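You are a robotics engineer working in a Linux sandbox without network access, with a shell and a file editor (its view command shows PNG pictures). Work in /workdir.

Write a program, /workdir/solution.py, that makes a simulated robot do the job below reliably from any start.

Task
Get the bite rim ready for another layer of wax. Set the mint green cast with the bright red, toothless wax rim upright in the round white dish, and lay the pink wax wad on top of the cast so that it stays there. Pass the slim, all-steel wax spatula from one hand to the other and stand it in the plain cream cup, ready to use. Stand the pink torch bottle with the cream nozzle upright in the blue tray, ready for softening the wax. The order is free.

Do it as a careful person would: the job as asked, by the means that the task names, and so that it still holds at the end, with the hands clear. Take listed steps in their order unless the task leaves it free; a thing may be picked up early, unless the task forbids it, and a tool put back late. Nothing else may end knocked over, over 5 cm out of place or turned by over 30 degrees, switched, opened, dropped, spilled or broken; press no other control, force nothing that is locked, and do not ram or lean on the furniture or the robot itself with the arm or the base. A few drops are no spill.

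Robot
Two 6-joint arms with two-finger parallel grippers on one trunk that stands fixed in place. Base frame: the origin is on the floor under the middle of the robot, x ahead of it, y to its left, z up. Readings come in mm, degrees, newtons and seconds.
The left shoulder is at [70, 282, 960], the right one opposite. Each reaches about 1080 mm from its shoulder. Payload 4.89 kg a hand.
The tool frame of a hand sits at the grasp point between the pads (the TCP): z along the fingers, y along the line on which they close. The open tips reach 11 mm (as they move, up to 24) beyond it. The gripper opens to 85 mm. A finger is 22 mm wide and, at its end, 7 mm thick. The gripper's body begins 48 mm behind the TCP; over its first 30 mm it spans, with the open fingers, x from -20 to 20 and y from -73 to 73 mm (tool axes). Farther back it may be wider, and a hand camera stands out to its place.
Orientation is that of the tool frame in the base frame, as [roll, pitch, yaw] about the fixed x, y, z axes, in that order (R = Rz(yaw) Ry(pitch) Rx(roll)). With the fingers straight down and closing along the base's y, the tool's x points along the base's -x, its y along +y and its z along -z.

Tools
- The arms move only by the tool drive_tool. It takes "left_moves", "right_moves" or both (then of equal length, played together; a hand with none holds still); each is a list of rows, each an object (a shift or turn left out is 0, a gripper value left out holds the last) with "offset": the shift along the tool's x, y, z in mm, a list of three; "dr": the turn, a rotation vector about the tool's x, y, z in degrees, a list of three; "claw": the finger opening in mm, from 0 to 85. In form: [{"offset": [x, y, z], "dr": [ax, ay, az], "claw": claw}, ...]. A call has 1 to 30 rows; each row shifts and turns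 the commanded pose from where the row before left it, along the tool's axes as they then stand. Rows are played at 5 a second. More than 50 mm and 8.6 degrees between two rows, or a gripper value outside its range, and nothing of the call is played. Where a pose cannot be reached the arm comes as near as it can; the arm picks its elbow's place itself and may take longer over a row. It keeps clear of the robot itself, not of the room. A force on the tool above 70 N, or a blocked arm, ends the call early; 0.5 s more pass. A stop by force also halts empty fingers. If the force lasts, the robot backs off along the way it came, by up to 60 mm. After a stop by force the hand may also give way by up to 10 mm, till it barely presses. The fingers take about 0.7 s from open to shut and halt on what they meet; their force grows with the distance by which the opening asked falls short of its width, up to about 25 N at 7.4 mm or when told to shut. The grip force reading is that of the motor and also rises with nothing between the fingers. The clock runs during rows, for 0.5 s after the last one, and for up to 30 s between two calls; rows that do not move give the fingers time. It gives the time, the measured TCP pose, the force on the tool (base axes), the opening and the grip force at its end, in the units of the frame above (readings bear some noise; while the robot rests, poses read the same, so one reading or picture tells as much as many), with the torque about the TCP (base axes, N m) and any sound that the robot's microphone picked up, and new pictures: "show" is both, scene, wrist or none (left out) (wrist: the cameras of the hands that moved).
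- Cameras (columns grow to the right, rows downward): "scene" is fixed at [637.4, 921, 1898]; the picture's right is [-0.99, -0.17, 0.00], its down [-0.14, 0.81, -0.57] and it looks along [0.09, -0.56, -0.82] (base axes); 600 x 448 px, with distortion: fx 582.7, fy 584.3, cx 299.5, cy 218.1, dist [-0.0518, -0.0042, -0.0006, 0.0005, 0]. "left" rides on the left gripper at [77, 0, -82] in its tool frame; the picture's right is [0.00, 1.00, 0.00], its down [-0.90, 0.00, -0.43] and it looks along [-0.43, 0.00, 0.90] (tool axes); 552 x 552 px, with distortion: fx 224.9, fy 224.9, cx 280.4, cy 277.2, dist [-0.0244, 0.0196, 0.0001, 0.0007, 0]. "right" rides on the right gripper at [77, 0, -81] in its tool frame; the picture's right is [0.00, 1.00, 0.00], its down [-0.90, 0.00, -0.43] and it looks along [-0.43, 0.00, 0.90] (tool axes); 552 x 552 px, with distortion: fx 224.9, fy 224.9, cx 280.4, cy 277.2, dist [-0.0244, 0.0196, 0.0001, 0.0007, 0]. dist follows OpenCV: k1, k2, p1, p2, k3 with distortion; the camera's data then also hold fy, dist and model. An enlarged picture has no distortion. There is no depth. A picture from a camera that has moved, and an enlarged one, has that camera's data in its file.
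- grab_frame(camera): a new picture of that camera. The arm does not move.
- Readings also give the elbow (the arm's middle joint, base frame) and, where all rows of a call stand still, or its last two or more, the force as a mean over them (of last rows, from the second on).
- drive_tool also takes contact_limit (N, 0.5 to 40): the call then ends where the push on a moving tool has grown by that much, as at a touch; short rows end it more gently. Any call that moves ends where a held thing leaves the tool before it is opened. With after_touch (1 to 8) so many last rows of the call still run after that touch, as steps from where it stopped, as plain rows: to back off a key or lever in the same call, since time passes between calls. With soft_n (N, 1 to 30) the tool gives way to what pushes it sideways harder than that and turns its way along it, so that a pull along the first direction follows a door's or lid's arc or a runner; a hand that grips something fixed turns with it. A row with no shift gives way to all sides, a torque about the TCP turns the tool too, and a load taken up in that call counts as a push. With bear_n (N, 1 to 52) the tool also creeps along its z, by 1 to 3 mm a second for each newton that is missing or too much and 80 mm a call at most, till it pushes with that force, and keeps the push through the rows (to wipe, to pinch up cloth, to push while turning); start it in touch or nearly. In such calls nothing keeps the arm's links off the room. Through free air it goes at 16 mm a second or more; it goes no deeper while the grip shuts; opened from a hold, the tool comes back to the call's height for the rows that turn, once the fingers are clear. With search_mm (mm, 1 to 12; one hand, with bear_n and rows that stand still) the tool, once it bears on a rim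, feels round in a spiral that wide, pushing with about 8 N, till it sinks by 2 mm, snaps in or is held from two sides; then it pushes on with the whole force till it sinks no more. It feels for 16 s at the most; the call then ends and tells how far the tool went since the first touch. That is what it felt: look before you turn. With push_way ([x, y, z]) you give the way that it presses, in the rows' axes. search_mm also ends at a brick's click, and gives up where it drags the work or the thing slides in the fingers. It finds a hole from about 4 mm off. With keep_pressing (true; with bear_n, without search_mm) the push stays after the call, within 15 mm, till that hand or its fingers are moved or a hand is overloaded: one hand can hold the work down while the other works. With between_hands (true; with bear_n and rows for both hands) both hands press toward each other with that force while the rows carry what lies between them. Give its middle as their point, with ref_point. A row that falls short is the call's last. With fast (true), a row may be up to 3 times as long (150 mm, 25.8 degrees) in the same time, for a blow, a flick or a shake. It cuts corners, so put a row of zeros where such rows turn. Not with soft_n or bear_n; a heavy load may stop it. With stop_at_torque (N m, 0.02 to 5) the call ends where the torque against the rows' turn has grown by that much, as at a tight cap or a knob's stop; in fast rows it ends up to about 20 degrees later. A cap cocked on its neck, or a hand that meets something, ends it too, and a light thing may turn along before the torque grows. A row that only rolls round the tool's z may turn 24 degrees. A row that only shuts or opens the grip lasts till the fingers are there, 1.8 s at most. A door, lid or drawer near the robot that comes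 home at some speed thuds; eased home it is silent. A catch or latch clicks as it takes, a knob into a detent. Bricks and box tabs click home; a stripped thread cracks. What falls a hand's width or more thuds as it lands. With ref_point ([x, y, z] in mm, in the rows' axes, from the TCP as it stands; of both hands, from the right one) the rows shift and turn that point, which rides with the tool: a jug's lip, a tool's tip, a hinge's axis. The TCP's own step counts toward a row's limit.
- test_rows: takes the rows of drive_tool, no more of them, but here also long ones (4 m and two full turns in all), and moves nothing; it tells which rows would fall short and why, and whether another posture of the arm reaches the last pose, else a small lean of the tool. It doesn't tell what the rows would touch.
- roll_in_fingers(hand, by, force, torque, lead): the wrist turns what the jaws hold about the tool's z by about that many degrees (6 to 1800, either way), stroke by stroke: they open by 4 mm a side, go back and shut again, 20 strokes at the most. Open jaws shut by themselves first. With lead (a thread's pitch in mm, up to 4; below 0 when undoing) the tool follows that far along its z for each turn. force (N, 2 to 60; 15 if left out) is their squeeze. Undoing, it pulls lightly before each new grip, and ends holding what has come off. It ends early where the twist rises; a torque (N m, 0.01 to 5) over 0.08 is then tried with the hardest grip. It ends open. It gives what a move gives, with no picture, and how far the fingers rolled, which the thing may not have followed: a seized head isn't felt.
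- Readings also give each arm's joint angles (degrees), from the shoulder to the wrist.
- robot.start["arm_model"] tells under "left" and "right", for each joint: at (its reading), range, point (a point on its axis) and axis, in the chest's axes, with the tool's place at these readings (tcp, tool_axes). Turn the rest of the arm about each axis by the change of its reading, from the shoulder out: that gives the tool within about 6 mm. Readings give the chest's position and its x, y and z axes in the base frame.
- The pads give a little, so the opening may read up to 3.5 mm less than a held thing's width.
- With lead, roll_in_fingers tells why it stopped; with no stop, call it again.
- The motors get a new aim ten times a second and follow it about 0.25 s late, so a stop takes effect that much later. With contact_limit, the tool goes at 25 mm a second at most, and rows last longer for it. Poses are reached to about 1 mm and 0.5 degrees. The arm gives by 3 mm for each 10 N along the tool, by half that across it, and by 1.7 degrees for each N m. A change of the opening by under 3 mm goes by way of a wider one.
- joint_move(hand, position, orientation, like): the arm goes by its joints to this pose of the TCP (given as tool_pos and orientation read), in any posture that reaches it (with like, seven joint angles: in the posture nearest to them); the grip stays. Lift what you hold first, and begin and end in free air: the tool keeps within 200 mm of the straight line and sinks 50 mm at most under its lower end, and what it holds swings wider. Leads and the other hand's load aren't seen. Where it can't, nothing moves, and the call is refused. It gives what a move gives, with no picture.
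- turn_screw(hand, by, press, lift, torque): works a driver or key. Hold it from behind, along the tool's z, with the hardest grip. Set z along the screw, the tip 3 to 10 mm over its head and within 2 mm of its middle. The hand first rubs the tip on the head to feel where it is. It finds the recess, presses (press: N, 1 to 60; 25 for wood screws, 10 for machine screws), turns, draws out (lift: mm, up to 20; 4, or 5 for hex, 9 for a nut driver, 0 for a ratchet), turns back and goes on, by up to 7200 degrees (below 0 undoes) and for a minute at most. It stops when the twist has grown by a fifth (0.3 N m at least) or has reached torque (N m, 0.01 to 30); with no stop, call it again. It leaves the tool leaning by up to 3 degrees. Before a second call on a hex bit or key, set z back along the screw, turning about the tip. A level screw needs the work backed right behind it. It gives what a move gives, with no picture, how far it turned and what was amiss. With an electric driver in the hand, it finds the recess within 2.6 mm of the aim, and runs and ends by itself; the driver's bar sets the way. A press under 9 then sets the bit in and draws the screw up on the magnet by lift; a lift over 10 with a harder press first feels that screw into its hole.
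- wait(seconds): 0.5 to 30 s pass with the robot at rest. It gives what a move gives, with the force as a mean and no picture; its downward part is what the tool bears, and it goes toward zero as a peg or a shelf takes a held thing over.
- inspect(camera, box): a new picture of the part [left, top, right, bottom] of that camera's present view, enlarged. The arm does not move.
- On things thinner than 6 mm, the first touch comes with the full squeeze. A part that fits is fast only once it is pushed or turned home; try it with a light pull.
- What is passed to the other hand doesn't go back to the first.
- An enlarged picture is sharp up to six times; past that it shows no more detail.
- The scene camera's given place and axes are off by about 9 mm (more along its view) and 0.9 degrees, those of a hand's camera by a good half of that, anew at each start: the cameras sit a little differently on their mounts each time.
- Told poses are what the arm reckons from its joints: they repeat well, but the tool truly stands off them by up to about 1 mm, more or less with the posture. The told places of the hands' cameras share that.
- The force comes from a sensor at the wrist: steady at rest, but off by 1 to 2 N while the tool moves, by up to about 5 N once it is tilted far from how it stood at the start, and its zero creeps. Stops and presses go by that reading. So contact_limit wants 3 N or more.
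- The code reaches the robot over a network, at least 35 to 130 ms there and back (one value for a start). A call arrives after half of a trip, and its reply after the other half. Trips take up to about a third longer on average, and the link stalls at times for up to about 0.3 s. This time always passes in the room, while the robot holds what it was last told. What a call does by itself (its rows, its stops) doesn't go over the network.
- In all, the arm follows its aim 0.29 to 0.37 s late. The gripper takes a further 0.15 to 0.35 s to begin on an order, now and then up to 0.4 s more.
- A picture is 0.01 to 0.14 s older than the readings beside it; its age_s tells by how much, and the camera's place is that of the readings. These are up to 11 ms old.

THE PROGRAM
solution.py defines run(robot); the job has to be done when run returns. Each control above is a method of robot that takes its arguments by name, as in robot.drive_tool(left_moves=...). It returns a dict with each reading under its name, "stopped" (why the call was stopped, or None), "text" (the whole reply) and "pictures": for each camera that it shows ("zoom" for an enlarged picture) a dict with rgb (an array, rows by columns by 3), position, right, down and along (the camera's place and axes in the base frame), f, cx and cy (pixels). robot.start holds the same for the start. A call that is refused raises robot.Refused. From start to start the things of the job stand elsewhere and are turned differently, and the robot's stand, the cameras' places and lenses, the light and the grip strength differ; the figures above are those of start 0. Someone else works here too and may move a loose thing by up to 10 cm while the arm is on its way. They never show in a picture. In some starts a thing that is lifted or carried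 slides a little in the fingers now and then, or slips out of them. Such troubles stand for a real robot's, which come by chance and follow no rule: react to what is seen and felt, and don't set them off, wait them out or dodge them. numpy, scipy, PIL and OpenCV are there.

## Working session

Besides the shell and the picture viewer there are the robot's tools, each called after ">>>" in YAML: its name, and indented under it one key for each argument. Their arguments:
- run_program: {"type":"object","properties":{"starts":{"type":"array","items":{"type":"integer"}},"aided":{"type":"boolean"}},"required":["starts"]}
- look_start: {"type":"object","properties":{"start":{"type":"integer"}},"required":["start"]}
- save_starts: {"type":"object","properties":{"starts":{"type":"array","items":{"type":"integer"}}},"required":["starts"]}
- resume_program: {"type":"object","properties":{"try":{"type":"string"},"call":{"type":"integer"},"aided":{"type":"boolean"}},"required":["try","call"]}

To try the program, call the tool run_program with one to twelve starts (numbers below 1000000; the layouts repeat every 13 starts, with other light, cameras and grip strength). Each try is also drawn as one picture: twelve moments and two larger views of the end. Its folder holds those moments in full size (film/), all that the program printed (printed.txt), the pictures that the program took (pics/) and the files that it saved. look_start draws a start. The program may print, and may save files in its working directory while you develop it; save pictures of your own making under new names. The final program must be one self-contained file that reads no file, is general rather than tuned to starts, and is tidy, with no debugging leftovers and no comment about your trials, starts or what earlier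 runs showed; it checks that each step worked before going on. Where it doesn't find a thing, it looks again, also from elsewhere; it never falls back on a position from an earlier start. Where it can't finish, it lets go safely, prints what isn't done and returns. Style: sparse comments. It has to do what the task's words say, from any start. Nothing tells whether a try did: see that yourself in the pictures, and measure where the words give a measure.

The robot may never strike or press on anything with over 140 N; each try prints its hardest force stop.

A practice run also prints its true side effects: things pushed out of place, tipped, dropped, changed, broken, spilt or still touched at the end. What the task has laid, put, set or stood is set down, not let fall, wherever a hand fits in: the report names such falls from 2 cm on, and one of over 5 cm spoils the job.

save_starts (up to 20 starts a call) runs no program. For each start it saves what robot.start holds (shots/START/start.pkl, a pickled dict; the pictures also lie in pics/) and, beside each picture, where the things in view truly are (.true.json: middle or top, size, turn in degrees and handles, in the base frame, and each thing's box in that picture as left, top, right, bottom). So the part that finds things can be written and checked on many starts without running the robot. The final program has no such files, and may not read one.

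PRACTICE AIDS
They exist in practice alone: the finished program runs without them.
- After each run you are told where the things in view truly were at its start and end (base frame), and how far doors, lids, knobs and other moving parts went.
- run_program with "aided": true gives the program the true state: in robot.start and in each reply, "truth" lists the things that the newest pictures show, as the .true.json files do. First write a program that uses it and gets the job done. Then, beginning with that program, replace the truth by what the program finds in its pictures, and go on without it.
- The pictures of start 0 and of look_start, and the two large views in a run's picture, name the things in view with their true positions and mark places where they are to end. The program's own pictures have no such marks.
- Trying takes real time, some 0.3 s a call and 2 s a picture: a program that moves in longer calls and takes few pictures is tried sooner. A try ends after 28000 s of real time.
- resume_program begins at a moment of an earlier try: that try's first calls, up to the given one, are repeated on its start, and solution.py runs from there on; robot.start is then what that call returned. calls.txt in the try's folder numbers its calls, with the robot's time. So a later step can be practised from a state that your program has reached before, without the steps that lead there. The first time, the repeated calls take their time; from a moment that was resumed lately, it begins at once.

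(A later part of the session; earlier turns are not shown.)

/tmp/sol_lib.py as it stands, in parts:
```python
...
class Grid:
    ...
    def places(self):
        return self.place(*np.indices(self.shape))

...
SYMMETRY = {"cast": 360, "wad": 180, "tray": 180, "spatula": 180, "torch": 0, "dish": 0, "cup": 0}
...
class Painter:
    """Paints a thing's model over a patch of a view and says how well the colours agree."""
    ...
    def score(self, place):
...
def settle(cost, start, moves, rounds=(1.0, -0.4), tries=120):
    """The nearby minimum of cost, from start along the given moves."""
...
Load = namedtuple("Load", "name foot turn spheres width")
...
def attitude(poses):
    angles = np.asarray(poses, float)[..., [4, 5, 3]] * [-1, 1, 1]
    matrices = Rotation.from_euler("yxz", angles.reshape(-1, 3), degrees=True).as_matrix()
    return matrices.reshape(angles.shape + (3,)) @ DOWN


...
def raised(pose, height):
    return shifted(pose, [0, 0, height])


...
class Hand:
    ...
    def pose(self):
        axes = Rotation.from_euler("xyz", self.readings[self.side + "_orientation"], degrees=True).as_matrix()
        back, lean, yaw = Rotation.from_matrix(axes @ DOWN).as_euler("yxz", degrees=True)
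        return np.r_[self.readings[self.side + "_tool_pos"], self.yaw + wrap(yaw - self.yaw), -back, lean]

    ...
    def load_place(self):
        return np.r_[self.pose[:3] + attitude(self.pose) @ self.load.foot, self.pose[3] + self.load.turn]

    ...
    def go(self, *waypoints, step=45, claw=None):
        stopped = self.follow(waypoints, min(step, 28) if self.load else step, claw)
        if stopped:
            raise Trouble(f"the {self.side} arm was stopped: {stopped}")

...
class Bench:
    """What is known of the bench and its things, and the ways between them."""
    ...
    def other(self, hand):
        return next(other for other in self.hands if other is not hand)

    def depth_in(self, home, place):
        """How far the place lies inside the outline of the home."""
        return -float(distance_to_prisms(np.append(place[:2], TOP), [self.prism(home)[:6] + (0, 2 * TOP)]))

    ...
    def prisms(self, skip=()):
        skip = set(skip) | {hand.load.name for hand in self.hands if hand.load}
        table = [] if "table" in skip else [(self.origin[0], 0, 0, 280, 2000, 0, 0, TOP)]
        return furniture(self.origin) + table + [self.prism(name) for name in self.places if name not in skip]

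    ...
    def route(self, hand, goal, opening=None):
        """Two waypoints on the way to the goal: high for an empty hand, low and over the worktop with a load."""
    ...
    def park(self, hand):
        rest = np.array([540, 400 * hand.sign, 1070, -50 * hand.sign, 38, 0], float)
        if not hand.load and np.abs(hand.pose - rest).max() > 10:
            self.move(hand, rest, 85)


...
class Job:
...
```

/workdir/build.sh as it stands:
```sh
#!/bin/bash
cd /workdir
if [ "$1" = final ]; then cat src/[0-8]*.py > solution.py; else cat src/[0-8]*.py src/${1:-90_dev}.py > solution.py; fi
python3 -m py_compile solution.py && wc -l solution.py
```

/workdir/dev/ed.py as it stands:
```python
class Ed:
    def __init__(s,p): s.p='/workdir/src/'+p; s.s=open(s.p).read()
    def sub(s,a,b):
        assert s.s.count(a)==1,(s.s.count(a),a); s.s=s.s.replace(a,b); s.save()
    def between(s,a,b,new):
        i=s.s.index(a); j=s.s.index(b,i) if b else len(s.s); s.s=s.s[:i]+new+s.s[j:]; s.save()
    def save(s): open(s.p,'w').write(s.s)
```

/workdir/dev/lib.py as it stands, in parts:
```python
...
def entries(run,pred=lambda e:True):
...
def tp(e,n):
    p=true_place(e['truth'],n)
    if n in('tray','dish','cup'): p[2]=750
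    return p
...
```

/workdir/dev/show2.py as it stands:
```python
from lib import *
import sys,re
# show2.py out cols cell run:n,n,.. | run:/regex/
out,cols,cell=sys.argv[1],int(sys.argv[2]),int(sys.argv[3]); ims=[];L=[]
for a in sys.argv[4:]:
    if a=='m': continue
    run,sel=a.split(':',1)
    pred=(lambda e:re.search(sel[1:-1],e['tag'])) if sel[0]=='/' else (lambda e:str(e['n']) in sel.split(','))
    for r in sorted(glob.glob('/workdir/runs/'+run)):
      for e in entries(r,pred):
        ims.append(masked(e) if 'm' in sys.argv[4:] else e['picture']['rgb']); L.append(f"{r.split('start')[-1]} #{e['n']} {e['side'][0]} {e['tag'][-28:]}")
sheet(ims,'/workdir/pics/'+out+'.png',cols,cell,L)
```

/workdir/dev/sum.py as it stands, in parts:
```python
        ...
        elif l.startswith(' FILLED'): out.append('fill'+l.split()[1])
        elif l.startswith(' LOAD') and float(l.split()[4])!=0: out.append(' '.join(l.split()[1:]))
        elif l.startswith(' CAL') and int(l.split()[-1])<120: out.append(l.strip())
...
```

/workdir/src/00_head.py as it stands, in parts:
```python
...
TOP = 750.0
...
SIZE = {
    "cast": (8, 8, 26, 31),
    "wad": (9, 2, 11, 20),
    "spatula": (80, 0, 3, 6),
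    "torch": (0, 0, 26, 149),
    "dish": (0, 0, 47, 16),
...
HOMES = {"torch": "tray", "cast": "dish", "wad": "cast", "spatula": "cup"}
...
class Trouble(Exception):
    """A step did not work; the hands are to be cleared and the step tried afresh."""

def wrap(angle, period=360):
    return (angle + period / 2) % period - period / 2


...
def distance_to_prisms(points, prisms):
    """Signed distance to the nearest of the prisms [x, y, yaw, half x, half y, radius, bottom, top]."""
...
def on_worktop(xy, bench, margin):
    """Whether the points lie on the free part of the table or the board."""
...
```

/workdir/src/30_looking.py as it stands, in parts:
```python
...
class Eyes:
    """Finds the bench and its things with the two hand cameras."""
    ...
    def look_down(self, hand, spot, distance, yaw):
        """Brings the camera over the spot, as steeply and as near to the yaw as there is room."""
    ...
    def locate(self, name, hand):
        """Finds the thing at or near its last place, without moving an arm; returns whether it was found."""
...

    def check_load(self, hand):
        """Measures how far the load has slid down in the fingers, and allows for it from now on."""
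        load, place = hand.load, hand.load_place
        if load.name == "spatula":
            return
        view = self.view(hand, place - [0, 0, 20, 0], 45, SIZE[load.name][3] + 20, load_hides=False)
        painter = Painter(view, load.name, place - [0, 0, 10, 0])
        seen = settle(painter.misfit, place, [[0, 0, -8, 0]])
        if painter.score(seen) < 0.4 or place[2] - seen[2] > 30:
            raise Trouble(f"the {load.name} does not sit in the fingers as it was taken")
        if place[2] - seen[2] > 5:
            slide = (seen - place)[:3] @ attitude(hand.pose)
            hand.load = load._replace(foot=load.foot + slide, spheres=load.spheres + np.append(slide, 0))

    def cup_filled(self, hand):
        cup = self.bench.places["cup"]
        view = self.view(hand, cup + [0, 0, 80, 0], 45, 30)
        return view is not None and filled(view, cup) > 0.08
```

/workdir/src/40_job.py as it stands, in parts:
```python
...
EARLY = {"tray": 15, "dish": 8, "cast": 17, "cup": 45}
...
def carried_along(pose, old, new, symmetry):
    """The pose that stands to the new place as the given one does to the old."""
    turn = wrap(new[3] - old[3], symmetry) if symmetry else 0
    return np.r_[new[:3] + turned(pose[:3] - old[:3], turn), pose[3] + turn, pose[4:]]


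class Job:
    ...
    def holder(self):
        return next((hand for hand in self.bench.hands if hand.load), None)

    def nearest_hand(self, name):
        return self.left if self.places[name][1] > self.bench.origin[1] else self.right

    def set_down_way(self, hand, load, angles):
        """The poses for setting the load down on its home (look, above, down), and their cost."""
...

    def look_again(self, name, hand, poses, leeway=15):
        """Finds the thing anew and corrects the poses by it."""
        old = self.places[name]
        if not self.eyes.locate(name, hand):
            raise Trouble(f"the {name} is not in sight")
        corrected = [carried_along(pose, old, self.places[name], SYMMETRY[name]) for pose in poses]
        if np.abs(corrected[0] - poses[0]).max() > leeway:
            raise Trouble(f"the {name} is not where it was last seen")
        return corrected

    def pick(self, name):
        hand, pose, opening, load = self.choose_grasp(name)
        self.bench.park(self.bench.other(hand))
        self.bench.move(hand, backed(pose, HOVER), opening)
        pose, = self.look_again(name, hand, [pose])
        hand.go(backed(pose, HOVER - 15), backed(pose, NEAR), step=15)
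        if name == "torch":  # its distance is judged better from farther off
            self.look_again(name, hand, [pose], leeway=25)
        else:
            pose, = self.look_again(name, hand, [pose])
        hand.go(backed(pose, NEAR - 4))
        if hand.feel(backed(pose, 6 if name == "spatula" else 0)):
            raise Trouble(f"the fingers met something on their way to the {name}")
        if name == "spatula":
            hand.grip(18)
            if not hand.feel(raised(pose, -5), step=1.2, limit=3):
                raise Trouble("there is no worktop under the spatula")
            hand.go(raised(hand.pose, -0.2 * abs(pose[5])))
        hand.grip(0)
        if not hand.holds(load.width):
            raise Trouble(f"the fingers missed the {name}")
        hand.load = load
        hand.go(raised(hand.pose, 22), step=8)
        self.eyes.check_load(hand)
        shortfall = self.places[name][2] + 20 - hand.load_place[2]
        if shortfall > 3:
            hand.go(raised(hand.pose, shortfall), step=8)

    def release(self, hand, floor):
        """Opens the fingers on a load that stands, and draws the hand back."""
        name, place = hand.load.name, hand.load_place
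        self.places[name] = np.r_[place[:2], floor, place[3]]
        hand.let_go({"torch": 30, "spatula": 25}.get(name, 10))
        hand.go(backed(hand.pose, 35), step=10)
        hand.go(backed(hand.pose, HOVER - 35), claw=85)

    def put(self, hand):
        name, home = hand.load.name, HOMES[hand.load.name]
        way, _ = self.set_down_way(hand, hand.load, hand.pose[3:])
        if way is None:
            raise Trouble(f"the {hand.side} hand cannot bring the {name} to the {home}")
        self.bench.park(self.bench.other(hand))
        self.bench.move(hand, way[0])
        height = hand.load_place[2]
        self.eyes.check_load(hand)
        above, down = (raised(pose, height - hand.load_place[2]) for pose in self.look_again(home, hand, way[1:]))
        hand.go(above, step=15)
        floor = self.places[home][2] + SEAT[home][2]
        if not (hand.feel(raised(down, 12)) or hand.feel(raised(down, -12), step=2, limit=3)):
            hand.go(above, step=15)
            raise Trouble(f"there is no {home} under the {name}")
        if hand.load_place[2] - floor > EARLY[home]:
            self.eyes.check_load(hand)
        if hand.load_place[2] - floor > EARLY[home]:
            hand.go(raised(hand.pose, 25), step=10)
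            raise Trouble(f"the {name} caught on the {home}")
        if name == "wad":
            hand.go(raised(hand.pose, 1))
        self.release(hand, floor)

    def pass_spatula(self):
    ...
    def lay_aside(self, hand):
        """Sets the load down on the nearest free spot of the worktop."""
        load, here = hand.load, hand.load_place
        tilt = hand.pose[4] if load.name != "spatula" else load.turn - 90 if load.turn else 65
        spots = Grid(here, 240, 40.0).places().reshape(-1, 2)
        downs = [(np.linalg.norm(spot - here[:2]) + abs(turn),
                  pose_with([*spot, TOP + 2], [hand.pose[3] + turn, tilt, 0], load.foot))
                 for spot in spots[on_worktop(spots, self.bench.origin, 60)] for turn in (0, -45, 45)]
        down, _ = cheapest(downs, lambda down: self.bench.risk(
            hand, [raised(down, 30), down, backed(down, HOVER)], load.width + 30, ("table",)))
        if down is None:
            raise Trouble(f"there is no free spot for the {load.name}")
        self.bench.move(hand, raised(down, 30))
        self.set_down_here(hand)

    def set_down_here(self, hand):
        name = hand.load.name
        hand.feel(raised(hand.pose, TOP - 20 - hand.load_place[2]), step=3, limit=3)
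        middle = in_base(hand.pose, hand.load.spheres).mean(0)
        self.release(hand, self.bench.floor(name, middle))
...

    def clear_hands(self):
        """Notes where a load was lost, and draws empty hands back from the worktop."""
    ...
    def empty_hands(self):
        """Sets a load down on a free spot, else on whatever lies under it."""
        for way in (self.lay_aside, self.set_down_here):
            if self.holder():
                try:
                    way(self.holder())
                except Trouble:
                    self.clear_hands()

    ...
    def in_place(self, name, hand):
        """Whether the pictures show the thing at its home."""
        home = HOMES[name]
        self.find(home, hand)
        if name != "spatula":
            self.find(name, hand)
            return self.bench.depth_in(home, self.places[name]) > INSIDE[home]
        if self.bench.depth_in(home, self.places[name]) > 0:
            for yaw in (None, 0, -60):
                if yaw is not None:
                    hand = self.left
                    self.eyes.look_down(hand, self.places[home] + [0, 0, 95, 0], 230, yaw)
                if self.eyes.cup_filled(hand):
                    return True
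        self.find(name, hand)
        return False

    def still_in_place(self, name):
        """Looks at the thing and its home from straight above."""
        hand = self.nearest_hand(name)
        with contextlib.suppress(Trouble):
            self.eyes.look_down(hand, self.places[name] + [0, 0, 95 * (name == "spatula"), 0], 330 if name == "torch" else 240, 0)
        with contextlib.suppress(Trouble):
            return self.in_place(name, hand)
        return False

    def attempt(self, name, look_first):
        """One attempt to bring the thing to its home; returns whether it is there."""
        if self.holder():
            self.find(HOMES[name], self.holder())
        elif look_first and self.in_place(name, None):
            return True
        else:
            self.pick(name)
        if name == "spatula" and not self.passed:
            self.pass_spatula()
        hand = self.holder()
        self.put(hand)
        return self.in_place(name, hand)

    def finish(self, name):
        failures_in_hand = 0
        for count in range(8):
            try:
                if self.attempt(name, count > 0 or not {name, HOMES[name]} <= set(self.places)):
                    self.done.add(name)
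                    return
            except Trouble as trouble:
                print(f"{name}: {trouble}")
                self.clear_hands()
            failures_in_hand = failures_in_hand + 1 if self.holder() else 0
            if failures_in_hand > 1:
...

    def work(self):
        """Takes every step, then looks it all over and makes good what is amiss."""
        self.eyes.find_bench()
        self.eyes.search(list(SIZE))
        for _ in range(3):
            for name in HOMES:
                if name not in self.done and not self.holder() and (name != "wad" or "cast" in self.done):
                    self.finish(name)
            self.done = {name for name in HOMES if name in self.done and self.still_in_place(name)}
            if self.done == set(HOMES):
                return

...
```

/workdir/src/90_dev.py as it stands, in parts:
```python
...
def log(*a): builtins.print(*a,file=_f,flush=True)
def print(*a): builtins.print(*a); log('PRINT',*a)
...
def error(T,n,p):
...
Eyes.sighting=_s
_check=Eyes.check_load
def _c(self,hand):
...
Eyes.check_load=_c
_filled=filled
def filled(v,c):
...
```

```bash
cd /workdir/dev && python3 - <<'E'
from ed import Ed
l=Ed('30_looking.py')
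l.between('    def check_load(self, hand):','    def cup_filled','''    def slide_of_load(self, hand):
        """Measures how far the load has slid down in the fingers, and allows for it from now on."""
        load, place = hand.load, hand.load_place
        if load.name == "spatula":
            return 0.0
        view = self.view(hand, place - [0, 0, 20, 0], 45, SIZE[load.name][3] + 20, load_hides=False)
        if view is None:
            return np.inf
        painter = Painter(view, load.name, place - [0, 0, 10, 0])
        seen = min((settle(painter.misfit, place - [0, 0, drop, 0], [[0, 0, -8, 0]])
                    for drop in range(0, SIZE[load.name][3] // 2, 25)), key=painter.misfit)
        slide = place[2] - seen[2]
        if slide > 5:
            shift = [0, 0, -min(slide, place[2] - TOP)] @ attitude(hand.pose)
            hand.load = load._replace(foot=load.foot + shift, spheres=load.spheres + np.append(shift, 0))
        return slide if painter.score(seen) > 0.4 else np.inf

''')
j=Ed('40_job.py')
j.between('    def look_again(','    def pick(','''    def look_again(self, name, hand, poses, leeway=15):
        """Finds the thing anew and corrects the poses by it."""
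        old = self.places[name]
        if not self.eyes.locate(name, hand):
            raise Trouble(f"the {name} is not in sight")
        corrected = [carried_along(pose, old, self.places[name], SYMMETRY[name]) for pose in poses]
        if np.abs(corrected[0] - poses[0]).max() > leeway:
            raise Elsewhere(f"the {name} is not where it was last seen")
        return corrected

    def check_load(self, hand, leeway=8):
        if self.eyes.slide_of_load(hand) > leeway:
            raise Trouble(f"the {hand.load.name} does not sit in the fingers as it was taken")

''')
j.between('''        self.eyes.check_load(hand)
        shortfall''','    def release(','''        self.check_load(hand)

''')
j.between('    def put(self, hand):','        floor = self.places[home][2]','''    def carry(self, hand, goal):
        """Brings the load to the goal over its home, and makes sure of it before it crosses the rim."""
        poses = between([hand.pose, *self.bench.route(hand, goal), goal], 27, 7.5)[1:]
        feet = poses[:, :3] + attitude(poses) @ hand.load.foot
        near = np.argmax([self.bench.depth_in(HOMES[hand.load.name], foot) > -55 for foot in feet])
        if near > 1:
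            hand.go(*poses[:near])
            self.check_load(hand)
            poses = poses[near:]
        hand.go(*poses)

    def hover(self, hand):
        """Brings the load right above its home; returns the pose that sets it down."""
        name, home = hand.load.name, HOMES[hand.load.name]
        self.bench.park(self.bench.other(hand))
        for _ in range(3):
            way, _ = self.set_down_way(hand, hand.load, hand.pose[3:])
            if way is None:
                break
            self.carry(hand, way[0])
            height = hand.load_place[2]
            self.check_load(hand, leeway=25)
            with contextlib.suppress(Elsewhere):
                above, down = (raised(pose, height - hand.load_place[2]) for pose in self.look_again(home, hand, way[1:]))
                hand.go(above, step=15)
                return down
        raise Trouble(f"the {hand.side} hand cannot bring the {name} to the {home}")

    def put(self, hand):
        name, home = hand.load.name, HOMES[hand.load.name]
        down = self.hover(hand)
        above = hand.pose
''')
j.sub('''            self.eyes.check_load(hand)
        if hand.load_place[2] - floor > EARLY[home]:
            hand.go(raised(hand.pose, 25), step=10)
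''','''            self.eyes.slide_of_load(hand)
        if hand.load_place[2] - floor > EARLY[home]:
            hand.go(above, step=15)
''')
j.sub('''        """Sets the load down on the nearest free spot of the worktop."""
        load, here = hand.load, hand.load_place
''','''        """Sets the load down where it hangs if that spot is free, else on the nearest free one."""
        self.eyes.slide_of_load(hand)
        load, here = hand.load, hand.load_place
        room = distance_to_prisms(np.append(here[:2], TOP + 2), self.bench.prisms(["table"])) - sum(SIZE[load.name][:3:2])
        if load.name != "spatula" and room > 0 and on_worktop(here, self.bench.origin, 15):
            self.set_down_here(hand)
            return
''')
j.sub('''            for yaw in (None, 0, -60):''','''            for yaw in (None, -60, 30):''')
j.between('    def still_in_place(','    def work(self)','''    def still_in_place(self, name):
        """Looks at the thing and its home from above."""
        hand = self.nearest_hand(name)
        shift, yaw = {"torch": ([-110, 0, 70], 0), "spatula": ([0, 0, 95], -60)}.get(name, (0, 0))
        with contextlib.suppress(Trouble):
            self.eyes.look_down(hand, self.places[name][:3] + shift, 240, yaw)
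        with contextlib.suppress(Trouble):
            return self.in_place(name, hand)
        return False

    def attempt(self, name, look_first):
        """One attempt to bring the thing to its home; returns whether it is there."""
        if look_first and self.in_place(name, None):
            return True
        self.pick(name)
        if name == "spatula" and not self.passed:
            self.pass_spatula()
        hand = self.holder()
        self.put(hand)
        return self.in_place(name, hand)

    def finish(self, name):
        for count in range(8):
            try:
                if self.attempt(name, count > 0 or not {name, HOMES[name]} <= set(self.places)):
                    self.done.add(name)
                    return
            except Trouble as trouble:
                print(f"{name}: {trouble}")
                self.empty_hands()
                if self.holder():
                    raise

''')
j.sub('''if name not in self.done and not self.holder() and (name''','''if name not in self.done and (name''')
j.sub('''        """Sets a load down on a free spot, else on whatever lies under it."""
''','''        """Sets a load down on a free spot, else on whatever lies under it."""
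        self.clear_hands()
''')
h=Ed('00_head.py')
h.sub('''def wrap(angle''','''class Elsewhere(Trouble):
    """A thing has turned up some way from where it was expected."""


def wrap(angle''')
d=Ed('90_dev.py')
d.between('_check=Eyes.check_load','_filled=filled','''_check=Eyes.slide_of_load
def _c(self,hand):
    s=_check(self,hand)
    log(f' LOAD #{self.robot.n}',hand.load.name,'slid %.1f'%s,'err',error(self.robot.T,hand.load.name,hand.load_place)); return s
Eyes.slide_of_load=_c
''')
E
sed -i "s/float(l.split()\[4\])!=0/abs(float(l.split()[4]))>4/" sum.py
cat > t25.py <<'E'
from lib import *
for run in sorted(glob.glob('/workdir/runs/01[34]*')):
    s=run[-2:]
    for e in entries(run,lambda e:'check_load' in e['tag']):
        load=Load(*e['load']); place=np.r_[e['pose'][:3]+attitude(e['pose'])@load.foot,e['pose'][3]+load.turn]
        painter = Painter(e['view'], load.name, place - [0, 0, 10, 0])
        seen = min((settle(painter.misfit, place - [0, 0, drop, 0], [[0, 0, -8, 0]])
                    for drop in range(0, SIZE[load.name][3] // 2, 25)), key=painter.misfit)
        s+=f" {load.name[0]}{place[2]-seen[2]:.0f}/{place[2]-tp(e,load.name)[2]:.0f}({painter.score(seen):.2f})"
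    print(s)
E
python3 t25.py; cd ..; ./build.sh
```

```text
23 t-7/1(0.65) t-7/1(0.64) c-0/0(0.84) c-1/0(0.83) w2/0(0.91) w1/-0(0.89)
24 t-5/-0(0.71) t-4/0(0.77) c0/0(0.73) c1/5(0.71) w-0/0(0.92) w0/-0(0.94)
25 t-4/0(0.67) t-6/1(0.70) c-0/0(0.86) c1/1(0.88) w0/1(0.94) w1/-0(0.92)
26 t-2/1(0.70) t-2/1(0.71) c2/2(0.77) c1/2(0.76) w2/1(0.91) w2/1(0.90)
27 t-7/1(0.67) t-2/0(0.69) c-1/1(0.85) c-1/2(0.86) w0/1(0.93) w0/0(0.93)
28 t-6/-0(0.69) t-6/1(0.72) c-1/1(0.88) c0/1(0.89) w2/1(0.90) w2/1(0.95)
29 t-1/5(0.76) t-1/5(0.73) c-1/0(0.86) c-1/-0(0.86) w-0/-0(0.91) w2/-0(0.95)
30 t18/21(0.84) t38/40(0.75) t-7/1(0.72) t-8/1(0.73) c1/2(0.81) c1/3(0.87) w0/1(0.91) w3/4(0.91)
31 t18/21(0.86) t-0/3(0.84) c3/2(0.79) c3/2(0.82) w2/1(0.92) w-1/1(0.89)
32 t-8/-0(0.68) t-10/1(0.67) c2/1(0.82) c2/2(0.83) w1/1(0.93) w0/1(0.94)
38 t-7/-1(0.65) t-8/-1(0.69) c1/1(0.87) c2/1(0.86) w1/1(0.93) w2/1(0.94)
1390 solution.py
```

```bash
cd /workdir && cat src/90_dev.py > src/91_scn.py && cat >> src/91_scn.py <<'E'
_once=set()
_hover=Job.hover
def _h(self,hand):
    d=_hover(self,hand)
    if hand.load.name not in _once:
        _once.add(hand.load.name); raise Trouble('scenario abort')
    return d
Job.hover=_h
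_move=Bench.move
def _m(self,hand,goal,opening=None):
    if opening==40 and self.other(hand).load and 'pass' not in _once:
        _once.add('pass'); raise Trouble('scenario abort pass')
    _move(self,hand,goal,opening)
Bench.move=_m
E
./build.sh 91_scn
```

```text
1404 solution.py
```

>>> run_program:
  starts: [33,34,35,36]
  aided: true

```text
start 33: the program ran to its end; ended at 353 s after 275 calls; force stops 0; side effects: none; picture: runs/015_start33/film.png
truly, at the start (base frame, mm): mint cast with wax rim middle [887.0, 22.0, 766.0], turned -106.0 degrees; white plastic dish middle [632.0, -99.0, 758.0], turned -49.0 degrees; steel wax spatula middle [827.0, -226.0, 754.0], turned 94.0 degrees; instrument cup middle [792.0, 187.0, 798.0], turned -140.0 degrees; alcohol torch bottle middle [670.0, -330.0, 807.0], turned -90.0 degrees; finished tray top [588.0, 95.0, 754.0], turned 136.0 degrees; pink wax wad middle [626.0, -227.0, 760.0], turned 14.0 degrees; torch head middle [670.0, -331.0, 828.0], turned -90.0 degrees; white note middle [941.0, -287.0, 1012.0], turned -90.0 degrees; blue job tray middle [588.0, 95.0, 765.0], turned 136.0 degrees; yellow note middle [942.0, 118.0, 1027.0], turned -90.0 degrees; wax sheet box middle [1050.0, -350.0, 1073.0], turned -90.0 degrees; beige note middle [943.0, 3.0, 1012.0], turned -90.0 degrees
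truly, at the end (base frame, mm): mint cast with wax rim middle [573.0, -62.0, 769.0], turned -102.0 degrees; white plastic dish middle [572.0, -61.0, 758.0], turned -47.0 degrees; steel wax spatula middle [814.0, 178.0, 831.0], turned 165.0 degrees; instrument cup middle [794.0, 186.0, 798.0], turned -145.0 degrees; alcohol torch bottle middle [589.0, 96.0, 811.0], turned -90.0 degrees; finished tray top [588.0, 95.0, 754.0], turned 136.0 degrees; pink wax wad middle [578.0, -64.0, 779.0], turned 78.0 degrees; torch head middle [589.0, 95.0, 832.0], turned -90.0 degrees; white note middle [941.0, -287.0, 1012.0], turned -90.0 degrees; blue job tray middle [588.0, 95.0, 765.0], turned 136.0 degrees
truly, parts that move: tooth case lid turns from 0 (shut) to 150 (open) degrees: -0 at the start, -0 to -0 on the way, -0 at the end; tooth case lid turns from 0 (shut) to 150 (open) degrees: -0 at the start, -0 to -0 on the way, -0 at the end; tooth case lid turns from 0 (shut) to 150 (open) degrees: -0 at the start, -0 to -0 on the way, -0 at the end; tooth case lid turns from 0 (shut) to 150 (open) degrees: -0 at the start, -0 to -0 on the way, -0 at the end; tooth case lid turns from 0 (shut) to 150 (open) degrees: -0 at the start, -0 to -0 on the way, -0 at the end; tooth case lid turns from 0 (shut) to 150 (open) degrees: -0 at the start, -0 to -0 on the way, -0 at the end; tooth case lid turns from 0 (shut) to 150 (open) degrees: -0 at the start, -0 to -0 on the way, -0 at the end; tooth case lid turns from 0 (shut) to 150 (open) degrees: -0 at the start, -0 to -0 on the way, -0 at the end
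torch: scenario abort
cast: scenario abort
wad: scenario abort
spatula: scenario abort pass
spatula: scenario abort

start 34: the program ran to its end; ended at 1094 s after 824 calls; force stops 0; side effects: none; picture: runs/015_start34/film.png
truly, at the start (base frame, mm): mint cast with wax rim middle [950.0, 223.0, 766.0], turned 12.0 degrees; white plastic dish middle [671.0, 110.0, 758.0], turned 92.0 degrees; steel wax spatula middle [922.0, -79.0, 754.0], turned 106.0 degrees; instrument cup middle [907.0, 458.0, 798.0], turned 71.0 degrees; alcohol torch bottle middle [770.0, -130.0, 807.0], turned -90.0 degrees; finished tray top [731.0, 428.0, 754.0], turned -74.0 degrees; pink wax wad middle [766.0, 29.0, 760.0], turned -176.0 degrees; torch head middle [770.0, -131.0, 828.0], turned -90.0 degrees; blue job tray middle [731.0, 428.0, 765.0], turned -74.0 degrees
truly, at the end (base frame, mm): mint cast with wax rim middle [670.0, 108.0, 769.0], turned 10.0 degrees; white plastic dish middle [671.0, 109.0, 758.0], turned 92.0 degrees; steel wax spatula middle [868.0, 576.0, 753.0], turned 90.0 degrees; instrument cup middle [907.0, 458.0, 798.0], turned 71.0 degrees; alcohol torch bottle middle [730.0, 427.0, 811.0], turned -91.0 degrees; finished tray top [731.0, 428.0, 754.0], turned -74.0 degrees; pink wax wad middle [670.0, 115.0, 778.0], turned -166.0 degrees; torch head middle [730.0, 426.0, 832.0], turned -91.0 degrees; blue job tray middle [731.0, 428.0, 765.0], turned -74.0 degrees
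truly, parts that move: tooth case lid turns from 0 (shut) to 150 (open) degrees: -0 at the start, -0 to -0 on the way, -0 at the end; tooth case lid turns from 0 (shut) to 150 (open) degrees: -0 at the start, -0 to -0 on the way, -0 at the end; tooth case lid turns from 0 (shut) to 150 (open) degrees: -0 at the start, -0 to -0 on the way, -0 at the end; tooth case lid turns from 0 (shut) to 150 (open) degrees: -0 at the start, -0 to -0 on the way, -0 at the end; tooth case lid turns from 0 (shut) to 150 (open) degrees: -0 at the start, -0 to -0 on the way, -0 at the end; tooth case lid turns from 0 (shut) to 150 (open) degrees: -0 at the start, -0 to -0 on the way, -0 at the end; top bench drawer unit drawer slides from 0 (shut) to 495 (open) mm: 0 at the start, 0 to 0 on the way, 0 at the end
torch: scenario abort
cast: scenario abort
wad: scenario abort
spatula: scenario abort pass
spatula: scenario abort
spatula: the cup is not in sight
spatula: the cup is not in sight
spatula: the cup is not in sight
spatula: the cup is not in sight
spatula: the cup is not in sight
spatula: the cup is not in sight
spatula: the spatula is not where it was last seen
spatula: the cup is not in sight
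spatula: the cup is not in sight
spatula: the cup is not in sight
spatula: the cup is not in sight
spatula: the cup is not in sight
spatula: the cup is not in sight
spatula: the cup is not in sight
spatula: the spatula is not where it was last seen
spatula: the cup is not in sight
spatula: the cup is not in sight
spatula: the cup is not in sight
spatula: the cup is not in sight
spatula: the cup is not in sight
spatula: the cup is not in sight
spatula: the cup is not in sight
Not done: bringing the spatula to the cup.

start 35: the program ran to its end; ended at 389 s after 270 calls; force stops 0; side effects: none; picture: runs/015_start35/film.png
truly, at the start (base frame, mm): mint cast with wax rim middle [890.0, 85.0, 766.0], turned -159.0 degrees; white plastic dish middle [620.0, -134.0, 758.0], turned 123.0 degrees; steel wax spatula middle [862.0, -140.0, 754.0], turned -93.0 degrees; instrument cup middle [876.0, 240.0, 798.0], turned -16.0 degrees; alcohol torch bottle middle [720.0, -280.0, 807.0], turned -90.0 degrees; finished tray top [706.0, 186.0, 754.0], turned -46.0 degrees; pink wax wad middle [843.0, -325.0, 760.0], turned 105.0 degrees; torch head middle [720.0, -281.0, 828.0], turned -90.0 degrees; blue job tray middle [706.0, 186.0, 765.0], turned -46.0 degrees; white note middle [991.0, -238.0, 1012.0], turned -90.0 degrees
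truly, at the end (base frame, mm): mint cast with wax rim middle [623.0, -132.0, 769.0], turned -159.0 degrees; white plastic dish middle [620.0, -134.0, 758.0], turned 123.0 degrees; steel wax spatula middle [892.0, 229.0, 830.0], turned -37.0 degrees; instrument cup middle [876.0, 240.0, 798.0], turned -16.0 degrees; alcohol torch bottle middle [707.0, 186.0, 811.0], turned -89.0 degrees; finished tray top [706.0, 186.0, 754.0], turned -46.0 degrees; pink wax wad middle [624.0, -138.0, 779.0], turned 19.0 degrees; torch head middle [707.0, 185.0, 832.0], turned -89.0 degrees; blue job tray middle [706.0, 186.0, 765.0], turned -46.0 degrees
truly, parts that move: tooth case lid turns from 0 (shut) to 150 (open) degrees: -0 at the start, -0 to -0 on the way, -0 at the end; tooth case lid turns from 0 (shut) to 150 (open) degrees: -0 at the start, -0 to -0 on the way, -0 at the end; tooth case lid turns from 0 (shut) to 150 (open) degrees: -0 at the start, -0 to -0 on the way, -0 at the end; tooth case lid turns from 0 (shut) to 150 (open) degrees: -0 at the start, -0 to -0 on the way, -0 at the end; tooth case lid turns from 0 (shut) to 150 (open) degrees: -0 at the start, -0 to -0 on the way, -0 at the end; tooth case lid turns from 0 (shut) to 150 (open) degrees: -0 at the start, -0 to -0 on the way, -0 at the end; tooth case lid turns from 0 (shut) to 150 (open) degrees: -0 at the start, -0 to -0 on the way, -0 at the end; tooth case lid turns from 0 (shut) to 150 (open) degrees: -0 at the start, -0 to -0 on the way, -0 at the end
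torch: scenario abort
cast: scenario abort
wad: scenario abort
spatula: scenario abort pass
spatula: scenario abort

start 36: the program ran to its end; ended at 375 s after 273 calls; force stops 0; side effects: none; picture: runs/015_start36/film.png
truly, at the start (base frame, mm): mint cast with wax rim middle [943.0, 52.0, 766.0], turned 165.0 degrees; white plastic dish middle [695.0, -12.0, 758.0], turned 57.0 degrees; steel wax spatula middle [959.0, -153.0, 754.0], turned 65.0 degrees; instrument cup middle [967.0, 349.0, 798.0], turned 165.0 degrees; alcohol torch bottle middle [820.0, -230.0, 807.0], turned -90.0 degrees; finished tray top [769.0, 334.0, 754.0], turned 132.0 degrees; pink wax wad middle [816.0, -127.0, 760.0], turned -59.0 degrees; torch head middle [820.0, -231.0, 828.0], turned -90.0 degrees; blue job tray middle [769.0, 334.0, 765.0], turned 132.0 degrees
truly, at the end (base frame, mm): mint cast with wax rim middle [697.0, -14.0, 769.0], turned 160.0 degrees; white plastic dish middle [695.0, -12.0, 758.0], turned 57.0 degrees; steel wax spatula middle [979.0, 331.0, 832.0], turned -47.0 degrees; instrument cup middle [967.0, 349.0, 798.0], turned 165.0 degrees; alcohol torch bottle middle [770.0, 331.0, 811.0], turned -90.0 degrees; finished tray top [769.0, 334.0, 754.0], turned 132.0 degrees; pink wax wad middle [694.0, -20.0, 779.0], turned -22.0 degrees; torch head middle [770.0, 330.0, 832.0], turned -90.0 degrees; blue job tray middle [769.0, 334.0, 765.0], turned 132.0 degrees
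truly, parts that move: tooth case lid turns from 0 (shut) to 150 (open) degrees: -0 at the start, -0 to -0 on the way, -0 at the end; tooth case lid turns from 0 (shut) to 150 (open) degrees: -0 at the start, -0 to -0 on the way, -0 at the end; tooth case lid turns from 0 (shut) to 150 (open) degrees: -0 at the start, -0 to -0 on the way, -0 at the end; tooth case lid turns from 0 (shut) to 150 (open) degrees: -0 at the start, -0 to -0 on the way, -0 at the end; tooth case lid turns from 0 (shut) to 150 (open) degrees: -0 at the start, -0 to -0 on the way, -0 at the end; tooth case lid turns from 0 (shut) to 150 (open) degrees: -0 at the start, -0 to -0 on the way, -0 at the end; lighter button slides from 0 (shut) to 4 (open) mm: -0 at the start, -0 to -0 on the way, -0 at the end
torch: scenario abort
cast: scenario abort
wad: scenario abort
spatula: scenario abort pass
spatula: scenario abort
```

```bash
cd /workdir/dev && python3 sum.py '015*' | cut -c1-900; grep -n -m1 -B32 -A6 "cup is not in sight" ../runs/015_start34/dev.txt | cut -c1-190
```

```text
33 #22F:torch 0.43 <torch: scenario abort> Rt0.7 #67 torch slid -8.8 err [-1 1 0 0] #69 torch slid -7.0 err [-1 1 0 0] Rt-0.3 <cast: scenario abort> Rc2.0 Rc1.8 <wad: scenario abort> Rw0.2 Rw7.4 <spatula: scenario abort pass> Rs2.0 <spatula: scenario abort> Rs-12.6 #230cupl 0.47[-2,2,1,0] #233spatulal 0.71[-7,2,2,0] Rs-5.1 #254cupl 0.37[0,2,1,0] fill0.000 fill0.347 fill0.365 real 875 cpu 20 robot 353
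34 #22F:torch 0.36 #41 torch slid -4.6 err [-1 -1 1 0] <torch: scenario abort> Rt0.7 #67 torch slid -5.6 err [ 0 -1 1 0] Rt0.4 <cast: scenario abort> Rc1.2 Rc1.8 <wad: scenario abort> Rw0.2 Rw10.4 <spatula: scenario abort pass> Rs4.0 <spatula: scenario abort> Rs-12.3 #225cupl 0.45[1,-2,1,0] #228spatulal 0.85[-7,6,3,-4] #242cupr 0.54[1,-2,1,0] #244cupr 0.54[1,-2,1,0] <spatula: the cup is not in sight> Rs2.7 #253cupl 0.60[-2,-2,1,0] #255cupl 0.60[-2,-2,1,0] #269cupr 0.56[1,-2,1,0] #271cupr 0.54[1,-2,1,0] <spatula: the cup is not in sight> Rs2.2 #280cupl 0.53[-2,-2,1,0] #282cupl 0.54[-2,-2,1,0] #283cupr 0.68[1,-2,1,0] #297cupr 0.54[1,-2,1,0] #299cupr 0.54[1,-2,1,0] <spatula: the cup is not in sight> Rs2.6 #308cupl 0.56[-1,-2,1,0] #310cupl 0.58[-1,-2,1,0] #325cupr 0.56[1,-2,1,0] #327cupr 0.55[1,-2,1,0] <spatula: the cup is not in sight> Rs2.5 #336cupl 0.51[-2,-2,1,0] #338cupl 0.53[-2,-2,1,0]
35 #23trayl 0.63[-1,1,0,-1] #24trayl 0.64[0,1,0,0] #36torchr 0.77[-9,-4,0,0] #41 torch slid -5.0 err [-1 0 0 0] #43 torch slid -4.5 err [0 0 0 0] #45 torch slid -5.0 err [-1 0 0 0] <torch: scenario abort> #51 torch slid -4.8 err [0 0 0 0] Rt0.1 Rt0.6 <cast: scenario abort> Rc1.3 Rc0.5 <wad: scenario abort> #145 wad slid 4.3 err [-1 -2 2 -4] Rw1.7 #151castr 0.70[-2,0,0,0] Rw10.3 <spatula: scenario abort pass> Rs2.8 <spatula: scenario abort> Rs-14.0 #226cupl 0.39[-3,0,1,0] #229spatulal 0.90[-10,1,3,0] Rs41.1 #249cupl 0.18[-18,-18,1,0] fill0.104 fill0.317 real 914 cpu 21 robot 389
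36 #41 torch slid -7.2 err [ 2 -1 0 0] #43 torch slid -6.2 err [2 0 0 0] #45 torch slid -6.5 err [ 2 -1 0 0] #46trayl 0.98[-13,13,0,1] <torch: scenario abort> #51 torch slid -6.2 err [ 2 -1 1 0] Rt-0.2 #67 torch slid -6.0 err [-1 0 -1 0] #69 torch slid -6.0 err [-1 0 0 0] Rt-0.7 <cast: scenario abort> Rc0.7 Rc0.8 <wad: scenario abort> Rw-0.0 Rw8.0 <spatula: scenario abort pass> Rs3.3 <spatula: scenario abort> Rs-12.7 #225cupl 0.35[0,-4,1,0] #231spatulal 0.54[-7,-9,3,0] Rs0.9 fill0.262 fill0.350 real 906 cpu 21 robot 375
256-  #220 t301.9 left n19 [861.3 579.4 837.7] [179.9  65.2 134.7] F [ 2.4  0.9 -1.3] open 6.5 30.5 
257-      truth steel wax spatula [904. 456. 962.] -> [893. 548. 815.] 135.0 91
258-  #221 t305.9 left n19 [861.5 580.4 794.1] [-179.9   65.2  134.8] F [ 2.6  1.4 -2.4] open 5.9 30.5 stopped in row 17 (left hand): the force on the tool changed by as much as was asked; t
259-      truth steel wax spatula [893. 548. 815.] -> [894. 548. 776.] 135.0 90
260- RELEASE spatula early -12.3
261-  #222 t307.6 left n2 [861.3 579.5 794.7] [180.   65.2 134.7] F [ 2.   1.  -1.6] open 30.8 0.0 
262-      truth steel wax spatula [894. 548. 776.] -> [893. 550. 753.] 135.0 60
263-  #223 t309.3 left n5 [839.5 602.3 808.7] [179.9  65.2 134.7] F [ 3.1  1.1 -1.7] open 30.8 0.2 
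264-  #224 t311.2 left n3 [804.1 637.7 832.5] [179.7  65.4 134.6] F [ 3.1  2.  -1.8] open 85.1 0.0 
265- SEE #225 work/finish/attempt/in_place/find/locate cup left 0.45 [907.8 455.5 751.    0. ] err [ 1 -2  1  0]
266- SEE #227 work/finish/attempt/in_place/find/locate cup right 0.73 [908.5 456.  751.    0. ] err [ 2 -2  1  0]
267- SEE #228 work/finish/attempt/in_place/find/locate spatula left 0.85 [885.6 556.4 751.  130.5] err [-7  6  3 -4]
268-  #229 t319.4 left n30 [842.7 604.7 858.2] [179.6 -13.9 -65.3] F [ 0.5 -0.9  0.1] open 36.4 0.2 
269-  #230 t320.8 left n4 [847.  601.7 861. ] [179.8 -21.9 -49.2] F [ 1.1 -0.6 -0.5] open 36.4 0.0 
270- SEE #231 work/finish/attempt/pick/look_again/locate spatula left 0.95 [893.7 547.  751.  134.8] err [ 1 -3  3  0]
271-  #232 t323.2 left n6 [865.9 574.  812.2] [179.8 -21.9 -45.6] F [ 0.9 -0.2 -0.5] open 36.4 0.0 
272- SEE #233 work/finish/attempt/pick/look_again/locate spatula left 0.95 [894.2 546.1 751.  135.2] err [ 1 -4  3  0]
273-  #234 t324.9 left n2 [866.4 573.6 809.2] [-179.5  -22.1  -44.8] F [ 1.4 -0.7  0.2] open 36.4 0.1 
274-  #235 t326.9 left n5 [875.3 565.6 782.7] [179.8 -21.9 -44.6] F [ 0.4 -0.3 -0.3] open 36.4 0.0 
275-  #236 t328.4 left n2 [875.2 565.6 782.9] [179.8 -21.9 -44.6] F [ 0.7 -0.4  0.1] open 18.4 0.1 
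276-  #237 t330.7 left n10 [875.6 564.2 777. ] [179.8 -21.9 -44.6] F [ 1.2 -0.5  0.5] open 18.4 0.0 stopped in row 8 (left hand): the force on the tool changed by as much as was asked; the c
277-  #238 t331.6 left n1 [875.6 564.2 777.1] [179.8 -21.9 -44.6] F [ 1.3 -0.2  0.3] open 18.4 0.0 
278-  #239 t333.3 left n2 [875.6 564.2 777.1] [179.8 -21.9 -44.5] F [1.7 0.  0.3] open 7.2 31.5 
279-  #240 t334.8 left n4 [875.8 564.4 798.6] [179.8 -21.9 -44.6] F [ 1.1 -0.4 -0.6] open 7.2 31.3 
280-      truth steel wax spatula [892. 549. 753.] -> [892. 549. 775.] 136.0 63
281- LOAD #240 spatula slid 0.0 err [ 60 -60   5  67]
282-  #241 t340.9 left n25 [907.  431.  989.3] [-179.7   68.2  -90. ] F [-3.1  3.5 -3.7] open 7.2 32.1 
283-      truth steel wax spatula [892. 549. 775.] -> [907. 456. 966.] -170.0 90
284- LOAD #241 spatula slid 0.0 err [  0  -1  -1 -32]
285- SEE #241 work/finish/attempt/put/hover/look_again/locate cup left 0.00 None err 
286- SEE #242 work/finish/attempt/put/hover/look_again/locate cup right 0.54 [908.  455.8 751.    0. ] err [ 1 -2  1  0]
287- SEE #244 work/finish/attempt/put/hover/look_again/locate/best_sighting cup right 0.54 [908.2 456.  751.    0. ] err [ 1 -2  1  0]
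288:PRINT spatula: the cup is not in sight
289- LOAD #247 spatula slid 0.0 err [  0  -1  -1 -25]
290-  #248 t346.5 left n19 [867.9 602.7 804.3] [179.9 -22.1 -90.2] F [-0.1 -1.   0. ] open 7.2 31.7 
291-      truth steel wax spatula [907. 456. 965.] -> [867. 580. 781.] 90.0 64
292-  #249 t349.4 left n18 [867.9 602.8 777.1] [179.9 -22.1 -90.2] F [ 0.4 -0.8  1. ] open 7.2 31.0 stopped in row 11 (left hand): the force on the tool changed by as much as was asked; the 
293-      truth steel wax spatula [867. 580. 781.] -> [867. 581. 753.] 90.0 64
294- RELEASE spatula early 2.7
```

```bash
cd /workdir/dev && grep -A32 "#243 " ../runs/015_start35/dev.txt | cut -c1-190 | head -30;  grep -A14 "#248 " ../runs/015_start33/dev.txt | cut -c1-190; python3 show2.py a 5 280 '015_start34:225,227,242,253,283' '015_start35:23,24,36,226,245,246,249,250,251,252' '015_start33:254,255,256,257' '015_start36:46,225,231' m
```

```text
 SEE #243 work/finish/attempt/put/hover/look_again/locate cup right 0.85 [876.5 241.  751.    0. ] err [0 1 1 0]
  #244 t352.5 left n2 [856.3 252.9 994. ] [  0.1  79.9 -29.8] F [-5.5  1.9  5.3] open 6.3 24.3 
  #245 t358.8 left n16 [878.7 246.5 912.4] [169.2  86.1 139.6] F [-4.6  1.3  3.5] open 6.3 25.3 stopped in row 16 (left hand): the arm was blocked (forearm on something outside); the command
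   TEXT ['the left forearm leant on something, up to 81 N', 'hardest press of base, trunk or arm so far: 81 N', 'stops so far: 1']
      truth steel wax spatula [876. 242. 963.] -> [892. 240. 876.] -30.0 79
 RELEASE spatula early 41.1
  #246 t360.4 left n2 [878.9 246.6 912.7] [169.2  86.1 139.6] F [-4.4  1.7  3.7] open 30.9 0.0 
   TEXT ['hardest press of base, trunk or arm so far: 81 N', 'stops so far: 1']
      truth steel wax spatula [892. 240. 876.] -> [892. 229. 830.] -37.0 74
  #247 t362.2 left n5 [848.  263.7 914.7] [169.2  86.1 139.6] F [-4.3  1.6  3.7] open 30.9 0.1 
   TEXT ['hardest press of base, trunk or arm so far: 81 N', 'stops so far: 1']
  #248 t364.4 left n3 [800.6 291.  918.6] [168.5  86.1 139. ] F [-4.5  1.9  3.8] open 85.3 0.0 
   TEXT ['hardest press of base, trunk or arm so far: 81 N', 'stops so far: 1']
 SEE #249 work/finish/attempt/in_place/find/locate cup left 0.18 [858.  221.5 751.    0. ] err [-18 -18   1   0]
 SEE #251 work/finish/attempt/in_place/find/locate cup right 0.83 [876.8 241.  751.    0. ] err [1 1 1 0]
 FILLED 0.104
  #253 t369.3 left n17 [632.2 186.8 982.5] [ 179.9    0.  -180. ] F [0.5 0.  0.1] open 85.3 0.1 
   TEXT ['hardest press of base, trunk or arm so far: 81 N', 'stops so far: 1']
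 SEE #254 work/still_in_place/in_place/find/locate tray left 0.73 [704.9 186.8 750.  133.1] err [-1  1  0 -1]
 SEE #255 work/still_in_place/in_place/find/locate torch left 0.91 [706.1 187.1 754.    0. ] err [-1  1  0  0]
  #256 t373.2 left n13 [ 540.8  400.9 1070.3] [-179.9   38.3  130.1] F [-2.  -0.3  1.4] open 85.3 0.0 
   TEXT ['hardest press of base, trunk or arm so far: 81 N', 'stops so far: 1']
  #257 t376.6 right n13 [ 657.2 -132.1  912.1] [-180.    -0.2  179.9] F [ 0.3 -0.1  0.3] open 84.8 0.0 
   TEXT ['hardest press of base, trunk or arm so far: 81 N', 'stops so far: 1']
 SEE #258 work/still_in_place/in_place/find/locate dish right 1.07 [ 620.  -133.2  750.     0. ] err [0 1 0 0]
 SEE #259 work/still_in_place/in_place/find/locate cast right 0.76 [ 621.3 -132.4  754.   109.8] err [-2  0  0 -1]
  #260 t378.7 right n4 [ 659.  -137.3  928.8] [-180.    -0.1  179.9] F [ 0.6  0.  -0.1] open 84.8 0.1 
   TEXT ['hardest press of base, trunk or arm so far: 81 N', 'stops so far: 1']
 SEE #261 work/still_in_place/in_place/find/locate cast right 0.79 [ 621.5 -132.9  754.   110.4] err [-2 -1  0 -1]
 SEE #262 work/still_in_place/in_place/find/locate wad right 0.82 [ 623.6 -137.4  771.   107.7] err [ 0  1  4 -1]
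  #248 t321.3 left n2 [769.1 192.5 989.4] [-14.2  89.9 -34. ] F [-0.8  0.7 -0.6] open 7.2 36.5 
  #249 t326.7 left n16 [792.6 183.7 877.8] [-180.    74.8  160.1] F [-0.7 -0.3 -0.3] open 7.2 36.0 
      truth steel wax spatula [789. 185. 967.] -> [806. 179. 850.] 160.0 100
  #250 t329.5 left n13 [792.8 183.7 860.8] [179.9  74.9 160. ] F [-0.6 -0.2  1. ] open 7.2 36.4 stopped in row 11 (left hand): the force on the tool changed by as much as was asked; the comm
      truth steel wax spatula [806. 179. 850.] -> [806. 179. 833.] 160.0 100
 RELEASE spatula early -5.1
  #251 t331.0 left n2 [792.7 183.9 860.8] [179.9  74.8 160. ] F [-1.1  0.   0. ] open 32.0 0.0 
      truth steel wax spatula [806. 179. 833.] -> [814. 177. 832.] 163.0 97
  #252 t332.6 left n5 [760.9 195.7 870.3] [179.9  74.9 160. ] F [-0.6 -0.2 -0.7] open 32.0 0.1 
  #253 t334.6 left n3 [710.5 214.  884.6] [179.7  74.9 159.5] F [-0.9 -0.6 -0.5] open 85.2 0.0 
 SEE #254 work/finish/attempt/in_place/find/locate cup left 0.37 [793.8 187.8 751.    0. ] err [0 2 1 0]
 SEE #256 work/finish/attempt/in_place/find/locate cup right 0.90 [793.  183.5 751.    0. ] err [-1 -2  1  0]
 FILLED 0.000
  #258 t340.3 left n22 [812.1 151.  993.6] [-179.9    0.2  120.2] F [-0.2 -0.3  0.2] open 85.2 0.0 
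 FILLED 0.347
```

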